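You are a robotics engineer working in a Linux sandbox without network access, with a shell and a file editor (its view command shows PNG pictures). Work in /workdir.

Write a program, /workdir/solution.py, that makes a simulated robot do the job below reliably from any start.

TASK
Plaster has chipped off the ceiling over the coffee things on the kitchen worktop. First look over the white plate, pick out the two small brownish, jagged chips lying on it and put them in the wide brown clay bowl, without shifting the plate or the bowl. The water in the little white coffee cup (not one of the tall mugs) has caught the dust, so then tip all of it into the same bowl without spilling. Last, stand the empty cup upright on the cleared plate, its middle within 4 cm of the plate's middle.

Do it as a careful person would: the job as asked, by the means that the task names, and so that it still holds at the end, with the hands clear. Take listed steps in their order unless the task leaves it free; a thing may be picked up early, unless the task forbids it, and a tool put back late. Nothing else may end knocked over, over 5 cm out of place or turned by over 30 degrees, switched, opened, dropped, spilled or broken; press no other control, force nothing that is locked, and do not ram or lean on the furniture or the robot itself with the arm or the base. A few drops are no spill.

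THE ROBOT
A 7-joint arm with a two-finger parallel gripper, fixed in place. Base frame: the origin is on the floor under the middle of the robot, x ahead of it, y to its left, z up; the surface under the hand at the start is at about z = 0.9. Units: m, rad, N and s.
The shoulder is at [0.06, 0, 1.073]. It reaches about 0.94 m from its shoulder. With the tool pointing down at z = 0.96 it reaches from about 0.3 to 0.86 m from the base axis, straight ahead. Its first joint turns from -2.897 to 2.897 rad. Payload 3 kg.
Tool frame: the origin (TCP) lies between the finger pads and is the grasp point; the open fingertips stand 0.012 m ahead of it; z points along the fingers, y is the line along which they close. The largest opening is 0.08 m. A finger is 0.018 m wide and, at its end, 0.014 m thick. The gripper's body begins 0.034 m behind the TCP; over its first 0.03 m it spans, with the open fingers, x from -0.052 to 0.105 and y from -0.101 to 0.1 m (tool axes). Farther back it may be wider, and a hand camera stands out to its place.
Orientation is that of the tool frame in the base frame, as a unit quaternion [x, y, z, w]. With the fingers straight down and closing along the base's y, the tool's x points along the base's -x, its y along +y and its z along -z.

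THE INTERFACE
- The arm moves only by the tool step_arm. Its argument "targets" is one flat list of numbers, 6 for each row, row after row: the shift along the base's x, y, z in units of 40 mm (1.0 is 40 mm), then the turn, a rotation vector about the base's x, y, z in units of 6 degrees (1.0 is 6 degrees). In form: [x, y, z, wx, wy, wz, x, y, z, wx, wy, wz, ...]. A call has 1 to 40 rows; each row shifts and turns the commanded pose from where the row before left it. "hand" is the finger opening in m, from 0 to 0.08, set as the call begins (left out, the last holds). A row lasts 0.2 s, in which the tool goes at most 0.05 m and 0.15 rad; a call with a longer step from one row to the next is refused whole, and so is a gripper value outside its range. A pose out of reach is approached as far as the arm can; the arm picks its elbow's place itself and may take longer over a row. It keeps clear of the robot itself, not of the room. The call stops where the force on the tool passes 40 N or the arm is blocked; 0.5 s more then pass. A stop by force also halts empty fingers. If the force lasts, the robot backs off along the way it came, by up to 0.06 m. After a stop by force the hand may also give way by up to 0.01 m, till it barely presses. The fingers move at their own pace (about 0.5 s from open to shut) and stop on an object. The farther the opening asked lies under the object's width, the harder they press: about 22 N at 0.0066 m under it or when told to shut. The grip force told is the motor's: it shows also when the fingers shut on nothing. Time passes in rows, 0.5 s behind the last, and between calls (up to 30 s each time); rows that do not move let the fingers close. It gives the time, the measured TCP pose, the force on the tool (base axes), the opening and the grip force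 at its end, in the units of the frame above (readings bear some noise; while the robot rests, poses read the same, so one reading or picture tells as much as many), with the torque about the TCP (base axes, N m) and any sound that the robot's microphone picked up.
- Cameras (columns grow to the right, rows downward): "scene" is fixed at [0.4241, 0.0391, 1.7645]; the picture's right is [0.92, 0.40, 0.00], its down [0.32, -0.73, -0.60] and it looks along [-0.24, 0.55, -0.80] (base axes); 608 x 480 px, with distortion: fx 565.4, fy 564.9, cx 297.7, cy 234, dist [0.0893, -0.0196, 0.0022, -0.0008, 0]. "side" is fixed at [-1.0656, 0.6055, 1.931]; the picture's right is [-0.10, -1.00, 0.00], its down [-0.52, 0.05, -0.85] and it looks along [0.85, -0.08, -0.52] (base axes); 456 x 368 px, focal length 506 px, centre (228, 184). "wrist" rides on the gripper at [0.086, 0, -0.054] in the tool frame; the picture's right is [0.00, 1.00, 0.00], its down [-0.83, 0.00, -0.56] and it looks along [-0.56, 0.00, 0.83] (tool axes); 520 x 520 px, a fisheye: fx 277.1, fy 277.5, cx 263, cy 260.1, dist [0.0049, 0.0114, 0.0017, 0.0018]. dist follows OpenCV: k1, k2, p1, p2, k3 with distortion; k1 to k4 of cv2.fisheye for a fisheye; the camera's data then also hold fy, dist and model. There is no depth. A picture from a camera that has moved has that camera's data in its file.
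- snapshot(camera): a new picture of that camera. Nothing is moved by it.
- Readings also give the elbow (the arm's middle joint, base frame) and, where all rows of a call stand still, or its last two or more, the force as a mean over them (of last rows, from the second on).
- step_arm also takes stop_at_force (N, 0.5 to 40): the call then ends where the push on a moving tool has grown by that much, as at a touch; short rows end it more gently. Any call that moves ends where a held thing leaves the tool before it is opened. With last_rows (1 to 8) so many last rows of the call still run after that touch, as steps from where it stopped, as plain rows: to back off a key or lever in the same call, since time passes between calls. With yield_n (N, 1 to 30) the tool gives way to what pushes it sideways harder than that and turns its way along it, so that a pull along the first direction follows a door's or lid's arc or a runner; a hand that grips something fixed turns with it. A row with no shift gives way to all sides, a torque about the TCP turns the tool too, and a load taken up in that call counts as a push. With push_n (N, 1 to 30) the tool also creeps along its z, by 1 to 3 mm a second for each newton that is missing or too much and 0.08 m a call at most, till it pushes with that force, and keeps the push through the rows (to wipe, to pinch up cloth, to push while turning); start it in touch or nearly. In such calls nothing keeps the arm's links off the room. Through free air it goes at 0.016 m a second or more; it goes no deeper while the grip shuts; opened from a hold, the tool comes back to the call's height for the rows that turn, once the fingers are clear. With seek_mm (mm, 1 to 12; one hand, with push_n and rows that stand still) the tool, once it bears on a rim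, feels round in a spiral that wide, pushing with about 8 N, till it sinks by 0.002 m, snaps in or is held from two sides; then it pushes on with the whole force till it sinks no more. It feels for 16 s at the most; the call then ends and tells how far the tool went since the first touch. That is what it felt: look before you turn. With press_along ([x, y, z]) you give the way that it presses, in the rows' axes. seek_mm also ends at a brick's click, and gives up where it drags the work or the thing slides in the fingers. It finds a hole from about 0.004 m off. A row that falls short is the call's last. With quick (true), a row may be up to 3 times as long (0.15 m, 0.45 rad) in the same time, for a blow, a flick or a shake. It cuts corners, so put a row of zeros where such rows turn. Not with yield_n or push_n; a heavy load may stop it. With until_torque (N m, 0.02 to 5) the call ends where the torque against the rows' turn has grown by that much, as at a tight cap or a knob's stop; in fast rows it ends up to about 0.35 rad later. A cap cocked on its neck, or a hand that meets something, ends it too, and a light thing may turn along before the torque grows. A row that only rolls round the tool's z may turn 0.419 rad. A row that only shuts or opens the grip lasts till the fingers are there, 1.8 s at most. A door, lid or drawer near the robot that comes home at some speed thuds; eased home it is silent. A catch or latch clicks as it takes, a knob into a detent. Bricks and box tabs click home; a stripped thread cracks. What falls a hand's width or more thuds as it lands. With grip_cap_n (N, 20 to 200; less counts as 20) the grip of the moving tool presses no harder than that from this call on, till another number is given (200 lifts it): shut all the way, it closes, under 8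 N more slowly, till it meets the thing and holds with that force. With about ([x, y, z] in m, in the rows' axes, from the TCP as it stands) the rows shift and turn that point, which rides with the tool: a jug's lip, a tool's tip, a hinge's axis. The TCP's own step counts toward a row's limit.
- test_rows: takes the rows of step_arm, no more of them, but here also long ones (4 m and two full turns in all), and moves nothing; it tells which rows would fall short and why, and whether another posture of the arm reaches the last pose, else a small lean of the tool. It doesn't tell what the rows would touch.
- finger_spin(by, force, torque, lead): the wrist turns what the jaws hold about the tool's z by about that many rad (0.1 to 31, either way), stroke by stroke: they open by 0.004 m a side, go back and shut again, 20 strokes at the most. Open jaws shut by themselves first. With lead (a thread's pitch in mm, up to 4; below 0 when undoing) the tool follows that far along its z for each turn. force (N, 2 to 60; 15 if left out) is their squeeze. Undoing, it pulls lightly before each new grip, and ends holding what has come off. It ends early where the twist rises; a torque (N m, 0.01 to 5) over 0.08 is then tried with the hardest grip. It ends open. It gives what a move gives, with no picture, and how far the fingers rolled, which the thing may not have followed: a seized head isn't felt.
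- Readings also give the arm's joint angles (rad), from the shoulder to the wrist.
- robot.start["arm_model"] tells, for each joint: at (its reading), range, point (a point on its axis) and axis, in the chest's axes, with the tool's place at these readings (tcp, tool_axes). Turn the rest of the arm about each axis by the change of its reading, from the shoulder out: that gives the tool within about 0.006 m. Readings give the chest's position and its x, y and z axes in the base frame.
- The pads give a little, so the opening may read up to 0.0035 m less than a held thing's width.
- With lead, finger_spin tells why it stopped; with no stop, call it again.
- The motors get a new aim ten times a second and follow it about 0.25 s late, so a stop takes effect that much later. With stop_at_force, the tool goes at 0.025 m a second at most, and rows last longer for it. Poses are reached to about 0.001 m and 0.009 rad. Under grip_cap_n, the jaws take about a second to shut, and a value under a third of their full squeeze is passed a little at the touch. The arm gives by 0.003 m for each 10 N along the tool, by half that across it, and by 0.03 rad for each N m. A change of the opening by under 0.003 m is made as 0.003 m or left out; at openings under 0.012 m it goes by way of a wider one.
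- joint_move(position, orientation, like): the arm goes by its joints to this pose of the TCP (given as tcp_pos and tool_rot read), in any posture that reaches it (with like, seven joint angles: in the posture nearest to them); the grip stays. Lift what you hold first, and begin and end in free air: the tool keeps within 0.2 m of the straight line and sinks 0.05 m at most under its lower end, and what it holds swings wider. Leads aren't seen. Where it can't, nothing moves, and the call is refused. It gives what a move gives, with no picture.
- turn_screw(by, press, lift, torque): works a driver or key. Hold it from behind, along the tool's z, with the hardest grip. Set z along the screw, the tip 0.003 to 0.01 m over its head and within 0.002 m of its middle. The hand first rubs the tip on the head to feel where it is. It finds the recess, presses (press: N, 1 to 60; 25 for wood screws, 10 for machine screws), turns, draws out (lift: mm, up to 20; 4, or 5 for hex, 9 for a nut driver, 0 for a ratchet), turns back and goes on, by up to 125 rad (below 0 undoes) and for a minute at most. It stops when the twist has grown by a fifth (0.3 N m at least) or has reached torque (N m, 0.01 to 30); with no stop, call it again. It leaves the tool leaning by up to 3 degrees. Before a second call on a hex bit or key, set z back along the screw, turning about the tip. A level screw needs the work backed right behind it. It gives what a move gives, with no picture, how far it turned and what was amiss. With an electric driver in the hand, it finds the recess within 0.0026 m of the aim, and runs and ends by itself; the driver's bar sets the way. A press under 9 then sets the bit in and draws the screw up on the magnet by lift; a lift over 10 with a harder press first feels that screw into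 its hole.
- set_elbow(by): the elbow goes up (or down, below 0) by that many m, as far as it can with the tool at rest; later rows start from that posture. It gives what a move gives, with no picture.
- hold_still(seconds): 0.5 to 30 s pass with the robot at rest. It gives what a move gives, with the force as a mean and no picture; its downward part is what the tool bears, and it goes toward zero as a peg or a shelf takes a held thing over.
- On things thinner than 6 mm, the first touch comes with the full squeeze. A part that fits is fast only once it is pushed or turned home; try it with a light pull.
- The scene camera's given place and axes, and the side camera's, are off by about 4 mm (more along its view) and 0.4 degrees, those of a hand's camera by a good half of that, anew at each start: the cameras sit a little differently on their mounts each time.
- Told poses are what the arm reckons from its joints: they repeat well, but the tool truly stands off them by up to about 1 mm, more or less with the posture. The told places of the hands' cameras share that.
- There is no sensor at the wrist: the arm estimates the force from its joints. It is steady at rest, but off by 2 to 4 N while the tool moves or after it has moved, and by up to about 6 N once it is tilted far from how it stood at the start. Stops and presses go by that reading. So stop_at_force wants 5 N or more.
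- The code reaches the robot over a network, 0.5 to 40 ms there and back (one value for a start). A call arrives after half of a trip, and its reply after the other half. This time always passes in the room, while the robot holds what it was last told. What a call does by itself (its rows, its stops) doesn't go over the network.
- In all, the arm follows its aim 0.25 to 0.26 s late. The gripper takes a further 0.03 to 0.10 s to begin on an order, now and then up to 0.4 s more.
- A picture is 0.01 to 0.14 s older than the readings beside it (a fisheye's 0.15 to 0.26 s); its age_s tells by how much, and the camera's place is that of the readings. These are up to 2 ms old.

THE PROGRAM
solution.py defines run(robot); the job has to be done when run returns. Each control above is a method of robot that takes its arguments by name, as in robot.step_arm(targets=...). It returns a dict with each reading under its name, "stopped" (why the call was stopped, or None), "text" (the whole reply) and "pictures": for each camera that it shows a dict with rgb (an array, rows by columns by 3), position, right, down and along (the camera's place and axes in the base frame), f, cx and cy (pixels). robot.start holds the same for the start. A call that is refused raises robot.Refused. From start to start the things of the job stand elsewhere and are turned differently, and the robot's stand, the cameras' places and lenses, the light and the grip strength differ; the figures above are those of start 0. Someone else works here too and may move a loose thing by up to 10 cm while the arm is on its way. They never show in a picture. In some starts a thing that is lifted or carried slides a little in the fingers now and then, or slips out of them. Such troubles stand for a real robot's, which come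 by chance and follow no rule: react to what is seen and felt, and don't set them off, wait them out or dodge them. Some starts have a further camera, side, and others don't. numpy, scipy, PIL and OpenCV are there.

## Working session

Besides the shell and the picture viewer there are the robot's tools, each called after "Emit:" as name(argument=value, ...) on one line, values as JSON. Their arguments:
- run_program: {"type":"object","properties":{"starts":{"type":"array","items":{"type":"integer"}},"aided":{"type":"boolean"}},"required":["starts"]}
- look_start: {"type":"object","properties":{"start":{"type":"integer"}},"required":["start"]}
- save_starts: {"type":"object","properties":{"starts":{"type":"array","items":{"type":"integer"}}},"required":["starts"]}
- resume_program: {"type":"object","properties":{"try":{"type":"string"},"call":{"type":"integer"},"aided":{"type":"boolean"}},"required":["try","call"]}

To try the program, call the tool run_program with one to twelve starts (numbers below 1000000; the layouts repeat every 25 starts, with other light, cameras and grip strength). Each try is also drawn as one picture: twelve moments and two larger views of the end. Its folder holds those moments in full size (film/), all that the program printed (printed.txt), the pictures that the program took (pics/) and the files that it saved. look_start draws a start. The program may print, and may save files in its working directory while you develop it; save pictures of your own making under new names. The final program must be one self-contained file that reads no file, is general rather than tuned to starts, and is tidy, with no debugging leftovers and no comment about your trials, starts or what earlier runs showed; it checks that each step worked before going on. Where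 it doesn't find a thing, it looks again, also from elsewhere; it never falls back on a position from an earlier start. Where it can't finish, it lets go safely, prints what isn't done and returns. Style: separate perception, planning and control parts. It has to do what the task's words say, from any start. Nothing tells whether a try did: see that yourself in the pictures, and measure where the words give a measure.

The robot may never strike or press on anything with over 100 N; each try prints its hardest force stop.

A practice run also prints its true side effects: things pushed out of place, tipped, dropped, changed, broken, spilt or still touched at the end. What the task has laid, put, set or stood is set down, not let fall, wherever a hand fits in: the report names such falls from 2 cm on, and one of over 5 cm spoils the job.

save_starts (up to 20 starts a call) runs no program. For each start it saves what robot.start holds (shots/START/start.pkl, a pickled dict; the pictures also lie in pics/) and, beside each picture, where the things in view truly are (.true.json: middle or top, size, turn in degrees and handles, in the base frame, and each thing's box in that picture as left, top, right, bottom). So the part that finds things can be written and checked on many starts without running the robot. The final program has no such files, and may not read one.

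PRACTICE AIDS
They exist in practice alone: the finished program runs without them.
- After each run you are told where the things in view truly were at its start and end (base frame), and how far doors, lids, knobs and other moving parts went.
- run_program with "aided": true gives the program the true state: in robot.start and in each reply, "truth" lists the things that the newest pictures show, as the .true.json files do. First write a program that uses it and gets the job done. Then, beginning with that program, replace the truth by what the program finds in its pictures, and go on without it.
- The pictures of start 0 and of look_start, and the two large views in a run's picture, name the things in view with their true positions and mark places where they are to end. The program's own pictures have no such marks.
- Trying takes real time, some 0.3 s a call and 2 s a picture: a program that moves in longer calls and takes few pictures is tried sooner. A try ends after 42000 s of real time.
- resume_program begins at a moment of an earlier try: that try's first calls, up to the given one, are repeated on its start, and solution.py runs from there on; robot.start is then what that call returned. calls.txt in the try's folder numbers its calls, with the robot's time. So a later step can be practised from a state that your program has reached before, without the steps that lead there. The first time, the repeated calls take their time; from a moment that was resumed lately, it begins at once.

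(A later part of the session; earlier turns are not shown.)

Emit:
run_program(starts=[600,605,610], aided=true)

```text
start 600: the program ran to its end; ended at 304 s after 132 calls; force stops 0; side effects: none; picture: runs/066_start600/film.png
truly, at the start (base frame, m): plaster flake middle [0.179, 0.511, 0.91], turned 0.0 degrees; clay bowl middle [0.481, 0.532, 0.931], turned 97.0 degrees; plaster flake middle [0.24, 0.55, 0.91], turned 1.0 degrees; coffee cup middle [0.254, 0.681, 0.926], turned 84.0 degrees; side plate middle [0.21, 0.53, 0.908], turned 0.0 degrees; cleaning cloth middle [-0.14, 0.579, 0.905], its own corners [[-0.184, 0.525, 0.903], [-0.179, 0.523, 0.905], [-0.177, 0.524, 0.906], [-0.182, 0.527, 0.909]], 27% lying open; cream pot middle [0.025, 0.815, 0.933], turned 0.0 degrees
truly, at the end (base frame, m): plaster flake middle [0.256, 0.52, 0.911], turned 41.0 degrees; clay bowl middle [0.481, 0.532, 0.931], turned 97.0 degrees; plaster flake middle [0.24, 0.494, 0.91], turned -115.0 degrees; coffee cup middle [0.254, 0.681, 0.926], turned 84.0 degrees; side plate middle [0.209, 0.532, 0.908], turned 1.0 degrees; mug middle [0.346, 0.808, 0.947], turned 10.0 degrees; oven timer dial middle [0.456, 0.28, 0.785], turned to -0.0 degrees (shut 0.0, open 270.0); storage crock middle [0.455, 0.83, 0.985], turned 0.0 degrees; mug middle [0.175, 0.881, 0.947], turned 80.0 degrees; crock lid middle [0.455, 0.83, 1.086], turned 0.0 degrees; mug middle [0.275, 0.899, 0.947], turned -20.0 degrees; cream pot middle [0.025, 0.815, 0.933], turned 0.0 degrees; cleaning cloth middle [-0.14, 0.579, 0.905], its own corners [[-0.184, 0.525, 0.903], [-0.179, 0.523, 0.905], [-0.177, 0.524, 0.906], [-0.182, 0.527, 0.909]], 27% lying open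; mug middle [0.069, 0.903, 0.947], turned 170.0 degrees
truly, parts that move: oven timer dial turns from 0 (shut) to 270 (open) degrees: -0 at the start, -0 to -0 on the way, -0 at the end
(5) r38 w4.8 plate 0.0
(0) r61 rake (1) r22 w5.0 plate 0.6
(0) r66 rake (1) r26 w3.6 plate 0.9
(2) r36 w14.6 plate 2.3
(0) r81 rake (0) r24 w14.8 plate 1.7
(1) r77 rake (1) r29 w6.2 plate 2.6

start 605: the program ran to its end; ended at 301 s after 134 calls; force stops 0; side effects: none; picture: runs/066_start605/film.png
truly, at the start (base frame, m): plaster flake middle [0.229, 0.511, 0.91], turned 0.0 degrees; clay bowl middle [0.554, 0.584, 0.931], turned -11.0 degrees; plaster flake middle [0.29, 0.55, 0.91], turned 1.0 degrees; coffee cup middle [0.181, 0.69, 0.926], turned 34.0 degrees; side plate middle [0.26, 0.53, 0.908], turned 0.0 degrees; cleaning cloth middle [-0.09, 0.579, 0.905], its own corners [[-0.134, 0.525, 0.903], [-0.129, 0.523, 0.905], [-0.127, 0.524, 0.906], [-0.132, 0.527, 0.909]], 27% lying open
truly, at the end (base frame, m): plaster flake middle [0.328, 0.555, 0.915], turned 24.0 degrees; clay bowl middle [0.554, 0.584, 0.931], turned -11.0 degrees; plaster flake middle [0.289, 0.491, 0.91], turned -153.0 degrees; coffee cup middle [0.181, 0.69, 0.926], turned 34.0 degrees; side plate middle [0.259, 0.531, 0.908], turned 0.0 degrees; mug middle [0.396, 0.808, 0.947], turned 10.0 degrees; storage crock middle [0.505, 0.83, 0.985], turned 0.0 degrees; programme dial middle [0.091, 0.412, 0.763], turned to 0.0 degrees (shut 0.0, open 300.0); mug middle [0.225, 0.881, 0.947], turned 80.0 degrees; mug middle [0.325, 0.899, 0.947], turned -20.0 degrees; crock lid middle [0.505, 0.83, 1.086], turned 0.0 degrees; oven timer dial middle [0.506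, 0.28, 0.785], turned to -0.0 degrees (shut 0.0, open 270.0); cream pot middle [0.075, 0.815, 0.933], turned 0.0 degrees; mug middle [0.119, 0.903, 0.947], turned 170.0 degrees; cleaning cloth middle [-0.09, 0.579, 0.905], its own corners [[-0.134, 0.525, 0.903], [-0.129, 0.523, 0.905], [-0.127, 0.524, 0.906], [-0.132, 0.527, 0.909]], 27% lying open
truly, parts that move: programme dial turns from 0 (shut) to 300 (open) degrees: 0 at the start, 0 to 0 on the way, 0 at the end; spin speed dial turns from 0 (shut) to 120 (open) degrees: 60 at the start, 60 to 60 on the way, 60 at the end; oven timer dial turns from 0 (shut) to 270 (open) degrees: -0 at the start, -0 to -0 on the way, -0 at the end; half load button slides from 0 (shut) to 4 (open) mm: -0 at the start, -0 to -0 on the way, -0 at the end; washer start button slides from 0 (shut) to 4 (open) mm: -0 at the start, -0 to -0 on the way, -0 at the end
(2) r39 w4.7 plate 0.0
(1) r61 rake (0) r21 w4.7 plate 1.1
(1) r55 rake (0) r23 w4.7 plate 1.2
(1) r35 w14.8 plate 2.4
(0) r69 rake (0) r22 w14.8 plate 2.8
(1) r73 rake (0) r19 w14.8 plate 2.0

start 610: the program ran to its end; ended at 114 s after 73 calls; force stops 0; side effects: none; picture: runs/066_start610/film.png
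truly, at the start (base frame, m): plaster flake middle [0.229, 0.511, 0.91], turned 0.0 degrees; clay bowl middle [0.526, 0.535, 0.931], turned -148.0 degrees; plaster flake middle [0.29, 0.55, 0.91], turned 1.0 degrees; coffee cup middle [0.067, 0.649, 0.926], turned -120.0 degrees; side plate middle [0.26, 0.53, 0.908], turned 0.0 degrees; cleaning cloth middle [-0.09, 0.579, 0.905], its own corners [[-0.134, 0.525, 0.903], [-0.129, 0.523, 0.905], [-0.127, 0.524, 0.906], [-0.132, 0.527, 0.909]], 27% lying open
truly, at the end (base frame, m): plaster flake middle [0.229, 0.511, 0.91], turned 0.0 degrees; clay bowl middle [0.526, 0.535, 0.931], turned -148.0 degrees; plaster flake middle [0.315, 0.484, 0.914], turned -141.0 degrees; coffee cup middle [0.067, 0.649, 0.926], turned -120.0 degrees; side plate middle [0.26, 0.531, 0.908], turned 0.0 degrees; oven timer dial middle [0.506, 0.28, 0.785], turned to -0.0 degrees (shut 0.0, open 270.0); programme dial middle [0.091, 0.412, 0.763], turned to 0.0 degrees (shut 0.0, open 300.0); mug middle [0.396, 0.808, 0.947], turned 10.0 degrees; storage crock middle [0.505, 0.83, 0.985], turned 0.0 degrees; spin speed dial middle [-0.01, 0.412, 0.755], turned to 60.0 degrees (shut 0.0, open 120.0); crock lid middle [0.505, 0.83, 1.086], turned 0.0 degrees; mug middle [0.225, 0.881, 0.947], turned 80.0 degrees; cream pot middle [0.075, 0.815, 0.933], turned 0.0 degrees; mug middle [0.325, 0.899, 0.947], turned -20.0 degrees; cleaning cloth middle [-0.09, 0.579, 0.905], its own corners [[-0.134, 0.525, 0.903], [-0.129, 0.523, 0.905], [-0.127, 0.524, 0.906], [-0.132, 0.527, 0.909]], 27% lying open
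truly, parts that move: programme dial turns from 0 (shut) to 300 (open) degrees: 0 at the start, 0 to 0 on the way, 0 at the end; spin speed dial turns from 0 (shut) to 120 (open) degrees: 60 at the start, 60 to 60 on the way, 60 at the end; oven timer dial turns from 0 (shut) to 270 (open) degrees: -0 at the start, -0 to -0 on the way, -0 at the end; half load button slides from 0 (shut) to 4 (open) mm: -0 at the start, -0 to -0 on the way, -0 at the end
(1) r39 w4.6 plate 0.0
(1) r72 rake (0) r72 rake (0) r72 rake (0) r71 rake (0) r72 rake (0) r71 rake plate 0.4
```

```bash
cd /workdir; ls; ls runs | tail -8; wc -l src/*.py
```

```text
dev
old
pics
runs
shots
solution.py
src
start0
v
064_start611
064_start624
065_start600
065_start611
065_start624
066_start600
066_start605
066_start610
   70 src/a_head.py
  273 src/b_perception.py
  306 src/c_planning.py
  167 src/d_control.py
  352 src/e_job.py
    5 src/f_debug.py
 1173 total
```

```bash
cd /workdir; cat src/a_head.py src/b_perception.py
```

```text
"""Clear two plaster chips into the clay bowl, empty the coffee cup there, stand the cup on the plate."""
from contextlib import suppress
from dataclasses import dataclass, replace
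from itertools import product

import cv2
import numpy as np
from scipy.spatial import cKDTree
from scipy.spatial.transform import Rotation

# The worktop and the crockery (m); heights count from the floor.
WORKTOP = 0.90
PLATE_RADIUS, PLATE_RIM = 0.095, WORKTOP + 0.017
WELL_RADIUS, WELL_FLOOR, PLATE_SLOPE = 0.054, WORKTOP + 0.008, 0.255
BOWL_RADIUS, BOWL_RIM, BOWL_FLOOR = 0.098, WORKTOP + 0.061, WORKTOP + 0.006
CUP_RADIUS, CUP_FOOT, CUP_HEIGHT, HANDLE_REACH = 0.030, 0.020, 0.052, 0.052
CHIPS, CHIP_HEIGHT = 2, 0.007

# The robot (m).
SHOULDER = np.array([0.06, 0.0, 1.073])
MAST_BEARING = 142          # degrees from the shoulder to the camera mast on the robot's stand
UNDER_MAST_HEAD = 1.13      # tool height at which the wrist passes under the mast's head
FINGERTIP = 0.012
FULL_OPENING = 0.08

UP = np.array([0.0, 0.0, 1.0])
AROUND = np.linspace(0, 2 * np.pi, 90, endpoint=False)


def heading(angle):
    return np.array([np.cos(angle), np.sin(angle)])


def azimuth(vector):
    return float(np.arctan2(vector[1], vector[0]))


def wrap(angle):
    return (angle + np.pi) % (2 * np.pi) - np.pi


def at(xy, z):
    """Points over xy (one or many) at height z."""
    xy = np.asarray(xy, float)[..., :2]
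    return np.concatenate([xy, np.broadcast_to(z, xy.shape[:-1])[..., None]], axis=-1)


def apart(a, b):
    """Level distance between points."""
    return np.linalg.norm(np.asarray(a)[..., :2] - np.asarray(b)[..., :2], axis=-1)


def circle(centre, radius, z):
    return at(centre + radius * heading(AROUND).T, z)


@dataclass
class Pose:
    position: np.ndarray
    rotation: Rotation

    def to_base(self, points):
        return np.asarray(points) @ self.rotation.as_matrix().T + self.position

    def to_local(self, points):
        return (np.asarray(points) - self.position) @ self.rotation.as_matrix()

    def shifted(self, by):
        return Pose(self.position + by, self.rotation)


# ---------------------------------------------------------------- perception

LIGHT, WARM, RED, SEEN = range(4)


class Picture:
    """A calibrated picture, sampled at points of the base frame.

    Its layers are log brightness, log red over blue, log red over green, and whether a pixel shows the room.
    """

    def __init__(self, data, tool=None, opening=FULL_OPENING, offset=np.zeros(3)):
        self.data = data
        self.tool = tool
        self.position = np.array(data["position"], float)
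        self.axes = np.array([data["right"], data["down"], data["along"]], float)
        rgb = cv2.GaussianBlur(np.asarray(data["rgb"], np.float32), (0, 0), 0.7)
        red, green, blue = cv2.split(np.log(rgb + 6))
        seen = (cv2.erode(rgb.max(axis=2), np.ones((3, 3))) > 3).astype(np.float32)
        if tool is not None:
            self._hide_hand(seen, opening)
            self.position += tool.rotation.apply(offset)
        self.layers = cv2.merge([green, red - blue, red - green, seen])

    def _hide_hand(self, seen, opening):
        half = opening / 2
        parts = [[(x, y, z) for x, z in ((0.029, -0.034), (-0.05, -0.034), (0.029, -0.09)) for y in (y0, y0 + 0.04)]
                 for y0 in np.arange(-0.12, 0.1, 0.04)]
        for side in (-1, 1):
            tip = product((-0.012, 0.012), (half - 0.002, half + 0.016), (FINGERTIP + 0.002, -0.012))
            root = product((-0.012, 0.016), (half + 0.01, half + 0.036), (-0.034,))
            parts.append([(x, side * y, z) for x, y, z in (*tip, *root)])
        for part in parts:
            corners = self.project(self.tool.to_base(part)).round().astype(np.int32)
            cv2.fillConvexPoly(seen, cv2.convexHull(corners), 0)

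    def project(self, points):
        x, y, z = np.moveaxis((np.asarray(points) - self.position) @ self.axes.T, -1, 0)
        k = self.data.get("dist")
        if self.data.get("model") == "fisheye":
            r = np.hypot(x, y) + 1e-9
            angle = np.arctan2(r, z)
            scale = angle * np.polyval([*k[3::-1], 1], angle ** 2) / r
            u, v = x * scale, y * scale
        else:
            depth = np.maximum(z, 0.7 * np.hypot(x, y) + 1e-6)
            u, v = x / depth, y / depth
            if k is not None:
                r2 = u * u + v * v
                scale = np.polyval([k[4], k[1], k[0], 1], r2)
                u, v = (u * scale + 2 * k[2] * u * v + k[3] * (r2 + 2 * u * u),
                        v * scale + 2 * k[3] * u * v + k[2] * (r2 + 2 * v * v))
        f = self.data["f"]
        return np.stack([f * u + self.data["cx"], self.data.get("fy", f) * v + self.data["cy"]], axis=-1)

    def rays(self):
        """Direction of each pixel of the hand camera's fisheye, in the base frame."""
        rows, columns = np.indices(self.layers.shape[:2])
        u, v = (columns - self.data["cx"]) / self.data["f"], (rows - self.data["cy"]) / self.data["fy"]
        angles = np.linspace(0, 1.6, 200)
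        r = np.hypot(u, v) + 1e-9
        angle = np.interp(r, angles * np.polyval([*self.data["dist"][3::-1], 1], angles ** 2), angles)
        return np.dstack([u / r * np.sin(angle), v / r * np.sin(angle), np.cos(angle)]) @ self.axes

    def sample(self, points):
        """The layers at a two-dimensional array of points, as [layer, row, column]."""
        pixels = self.project(points).astype(np.float32)
        values = cv2.remap(self.layers, pixels, None, cv2.INTER_LINEAR, borderMode=cv2.BORDER_REPLICATE)
        inside = ((pixels > 0) & (pixels < np.array(self.layers.shape[1::-1]) - 1)).all(axis=-1)
        values[..., SEEN] = inside & (values[..., SEEN] > 0.99)
        return np.moveaxis(values, -1, 0).copy()


def grid(centre, half, step):
    ticks = np.arange(-round(half / step), round(half / step) + 1) * step
    return np.stack(np.meshgrid(centre[0] + ticks, centre[1] + ticks), axis=-1)


def ramp(value, low, high):
    return np.clip((value - low) / (high - low), 0, 1)


def white(layers):
    return ramp(layers[WARM], 0.55, 0.35) * ramp(layers[LIGHT], 3.3, 3.8) * layers[SEEN]


def clay(layers):
    return ramp(layers[RED], 0.30, 0.40) * ramp(layers[WARM], 0.45, 0.65) * layers[SEEN]


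@dataclass
class Vessel:
    """A round thing: its edges are (radius, layer, sign of the outward change), its scores the least that count."""
    name: str
    rim: float
    colour: object
    edges: tuple
    step: float
    far_score: float
    close_score: float


PLATE = Vessel("plate", PLATE_RIM, white, ((PLATE_RADIUS, WARM, 1),), 0.003, 0.5, 0.25)
BOWL = Vessel("bowl", BOWL_RIM, clay, ((BOWL_RADIUS, RED, -1),), 0.004, 0.27, 0.05)
CUP = Vessel("cup", WORKTOP + CUP_HEIGHT, white,
             ((CUP_RADIUS + 0.001, LIGHT, -1), (CUP_RADIUS - 0.003, LIGHT, 1)), 0.0015, 0.3, 0.2)


def likeness(picture, vessel, places):
    """For each place of a grid, how well the vessel's rim and colour show around it (0 to 1)."""
    layers = picture.sample(at(places, vessel.rim))
    outer = vessel.edges[0][0]
    offsets = grid((0, 0), outer + 2 * vessel.step, vessel.step)
    radius = np.linalg.norm(offsets, axis=-1) + 1e-9
    seen = cv2.erode(layers[SEEN], np.ones((5, 5)))
    score = 0
    for edge, layer, sign in vessel.edges:
        smooth = cv2.GaussianBlur(layers[layer], (0, 0), 0.7)
        slope = np.array(np.gradient(smooth)[::-1])
        slope *= seen / (np.hypot(*slope) + 0.025)
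        ring = np.exp(-0.5 * ((radius - edge) / (0.7 * vessel.step)) ** 2)
        for axis in range(2):
            score += sign * cv2.filter2D(slope[axis], -1, ring * offsets[..., axis] / radius / ring.sum())
    disc = radius < 0.85 * outer
    colour = cv2.filter2D(vessel.colour(layers), -1, disc / disc.sum())
    return np.maximum(score / len(vessel.edges), 0) * colour


def spot(pictures, vessel, centre, half):
    """Likely places of a vessel within a square, best first, as (score, place)."""
    places = grid(centre, half + vessel.edges[0][0], vessel.step)
    score = np.mean([likeness(picture, vessel, places) for picture in pictures], axis=0)
    peaks = (score == cv2.dilate(score, np.ones((25, 25)))) & (score > 0.05)
    return sorted(zip(score[peaks], places[peaks]), key=lambda found: -found[0])


def trace_rim(picture, vessel, centre):
    """Fit a circle to the rim near a rough centre: (centre, radius, share of the rim that shows on it)."""
    radius, rays = vessel.edges[0][0], heading(AROUND).T
    design = np.column_stack([rays, np.ones(len(rays))])
    pitch = vessel.step / 6
    for reach in (12, 8):
        along = np.arange(-reach - 4, reach + 5) * pitch
        strength, seen = 0, True
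        for edge, layer, sign in vessel.edges:
            layers = picture.sample(at(centre + rays[:, None] * (edge + along)[:, None], vessel.rim))
            strength += sign * np.gradient(cv2.GaussianBlur(layers[layer], (0, 0), 1.5, sigmaY=0.5), axis=1)[:, 4:-4]
            seen &= layers[SEEN].all(axis=1)
        miss = along[4:-4][strength.argmax(axis=1)]
        usable = seen & (strength.max(axis=1) > 0.008)
        if usable.mean() < 0.3:
            return centre, radius, 0.0
        weight = usable.astype(float)
        for _ in range(10):
            fit = np.linalg.lstsq(design * weight[:, None], miss * weight, rcond=None)[0]
            error = miss - design @ fit
            weight = usable / (1 + (error / (3 * pitch)) ** 2)
        centre = centre + fit[:2]
    return centre, radius + fit[2], float(np.mean(usable & (abs(error) < 5 * pitch)))


def measure(picture, vessel, near):
    """(centre, radius) of a vessel in a close picture, or None if it doesn't show near that place."""
    for score, rough in spot([picture], vessel, near, 0.12)[:1]:
        centre, radius, share = trace_rim(picture, vessel, rough)
        log('measure', vessel.name, round(score, 2), centre, round(radius, 4), round(share, 2))
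        if score > vessel.close_score and share > 0.35 and abs(radius / vessel.edges[0][0] - 1) < 0.08:
            return centre, radius
    return None


def camera_offset(views, near):
    """Mounting error of the hand camera (tool axes) from two views of the plate with the hand turned half round."""
    rims = [measure(view, PLATE, near) for view in views]
    if None in rims or apart(rims[0][0], rims[1][0]) > 0.02:
        return None
    stretch = PLATE_RADIUS / np.mean([radius for _, radius in rims]) - 1
    a, b = (centre + (centre - view.position[:2]) * stretch for (centre, _), view in zip(rims, views))
    return views[0].tool.rotation.inv().apply(at((b - a) / 2, stretch * (views[0].position[2] - PLATE_RIM)))


def plate_colour(picture, plate):
    """The layers of plain white, as this camera shows it."""
    return np.median(picture.sample(at(grid(plate, 0.035, 0.003), WELL_FLOOR)), axis=(1, 2))


@dataclass
class Chip:
    centre: np.ndarray
    outline: np.ndarray

    @property
    def width(self):
        return np.ptp(self.outline @ heading(AROUND), axis=0).min()


def find_chips(picture, plain, centre, radius, floor):
    """Small brown patches within a radius of the centre, on a surface at the given height."""
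    step = 0.0006
    places = grid(centre, radius + 0.02, step)
    layers = picture.sample(at(places, floor + CHIP_HEIGHT / 2))
    light, warm, red = (cv2.GaussianBlur(layers[k], (0, 0), 1) - plain[k] for k in (LIGHT, WARM, RED))
    brown = (abs(warm - 0.33) < 0.17) & (red > 0.03) & (red < 0.075 + 0.4 * warm) & (light < -0.1) & (layers[SEEN] > 0)
    brown = cv2.morphologyEx(brown.astype(np.uint8), cv2.MORPH_OPEN, cv2.getStructuringElement(cv2.MORPH_ELLIPSE, (7, 7)))
    count, labels = cv2.connectedComponents(brown)
    chips = []
    for label in range(1, count):
        patch = places[labels == label]
        middle = patch.mean(axis=0)
        if 50e-6 < len(patch) * step ** 2 < 450e-6 and apart(patch, middle).max() < 0.02 and apart(middle, centre) < radius:
            chips.append(Chip(middle, cv2.convexHull(patch.astype(np.float32))[:, 0]))
    return chips


def wood_around(picture, plain, place):
    """Share of the ground around a place that is bare wooden worktop."""
    layers = picture.sample(at(place + np.multiply.outer((0.017, 0.022), heading(AROUND).T), WORKTOP))
    warm, red = layers[WARM] - plain[WARM], layers[RED] - plain[RED]
    return float(np.mean((warm > 0.5) & (red < 0.45 * warm) & (layers[SEEN] > 0)))


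def shows_water(picture, cup, rim):
    """Whether the inside of the cup is bluer at the bottom than just under the rim."""
    bottom = picture.sample(at(grid(cup, 0.012, 0.001), rim - 0.04))
    wall = picture.sample(circle(cup, CUP_RADIUS - 0.004, rim - 0.009)[None])
    tint = np.median(bottom, axis=(1, 2)) - np.median(wall, axis=(1, 2))
    log('tint', round(tint[WARM] + 2 * tint[RED], 3))
    return tint[WARM] + 2 * tint[RED] < -0.06


def find_handle(picture, cup, rim):
    """Direction of the cup's handle: the white spoke that stands out most from the ground on both its sides."""
    bearings = np.radians(np.arange(0, 360, 2))
    out, across = heading(bearings).T[:, None], heading(bearings + np.pi / 2).T[:, None]
    spokes = cup + out * np.linspace(CUP_RADIUS + 0.005, HANDLE_REACH - 0.004, 12)[:, None]
    middle, *sides = (picture.sample(at(spokes + across * side, rim - 0.008)) for side in (0, -0.006, 0.006))
    steps = np.array([(middle - side) * side[SEEN] for side in sides])
    ridge, groove = np.maximum(steps.min(axis=0), 0), np.maximum(-steps.max(axis=0), 0)
    score = np.minimum((ridge[WARM] + groove[WARM] + 0.7 * ridge[LIGHT]) * white(middle), 0.5).mean(axis=1)
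    score = np.convolve(np.r_[score[-2:], score, score[:2]], np.ones(5) / 5, "valid")
    log('spoke', round(score.max(), 2), round(score[abs(wrap(bearings - bearings[score.argmax()])) > 0.4].max(), 2))
    return bearings[score.argmax()]


def standing_things(reference, others, centre):
    """Points on whatever stands up from the worktop, by matching a picture with others at a range of heights."""
    def standardise(image):
        image = image - cv2.blur(image, (7, 7))
        spread = np.sqrt(np.maximum(cv2.blur(image * image, (7, 7)), 0))
        return image / (spread + 0.01), spread

    rays = reference.rays()
    light, texture = standardise(reference.layers[..., LIGHT])
    heights = np.arange(WORKTOP - 0.1, WORKTOP + 0.22, 0.005)
    scores = []
    for z in heights:
        points = reference.position + rays * ((z - reference.position[2]) / np.minimum(rays[..., 2:], -0.1))
        matches = []
        for other in others:
            layers = other.sample(points)
            matches.append(cv2.blur(light * standardise(layers[LIGHT])[0] * layers[SEEN], (7, 7)))
        scores.append(np.sort(matches, axis=0)[-2:].mean(axis=0))
    scores = np.array(scores)
    top, z = scores.max(axis=0), heights[scores.argmax(axis=0)]
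    rival = np.where(abs(heights[:, None, None] - z) > 0.018, scores, -1).max(axis=0)
    points = reference.position + rays * ((z - reference.position[2]) / np.minimum(rays[..., 2], -0.1))[..., None]
    sure = (top > 0.45) & (top - rival > 0.12) & (cv2.erode(reference.layers[..., SEEN], np.ones((9, 9))) > 0)
    points = points[sure & (z > WORKTOP + 0.03) & (z < heights[-2]) & (apart(points, centre) < 0.6)]
    cells, counts = np.unique((points / 0.012).round(), axis=0, return_counts=True)
    points = cells[counts >= 8] * 0.012
    return points[cKDTree(points).query_ball_point(points, 0.03, return_length=True) >= 5]
```

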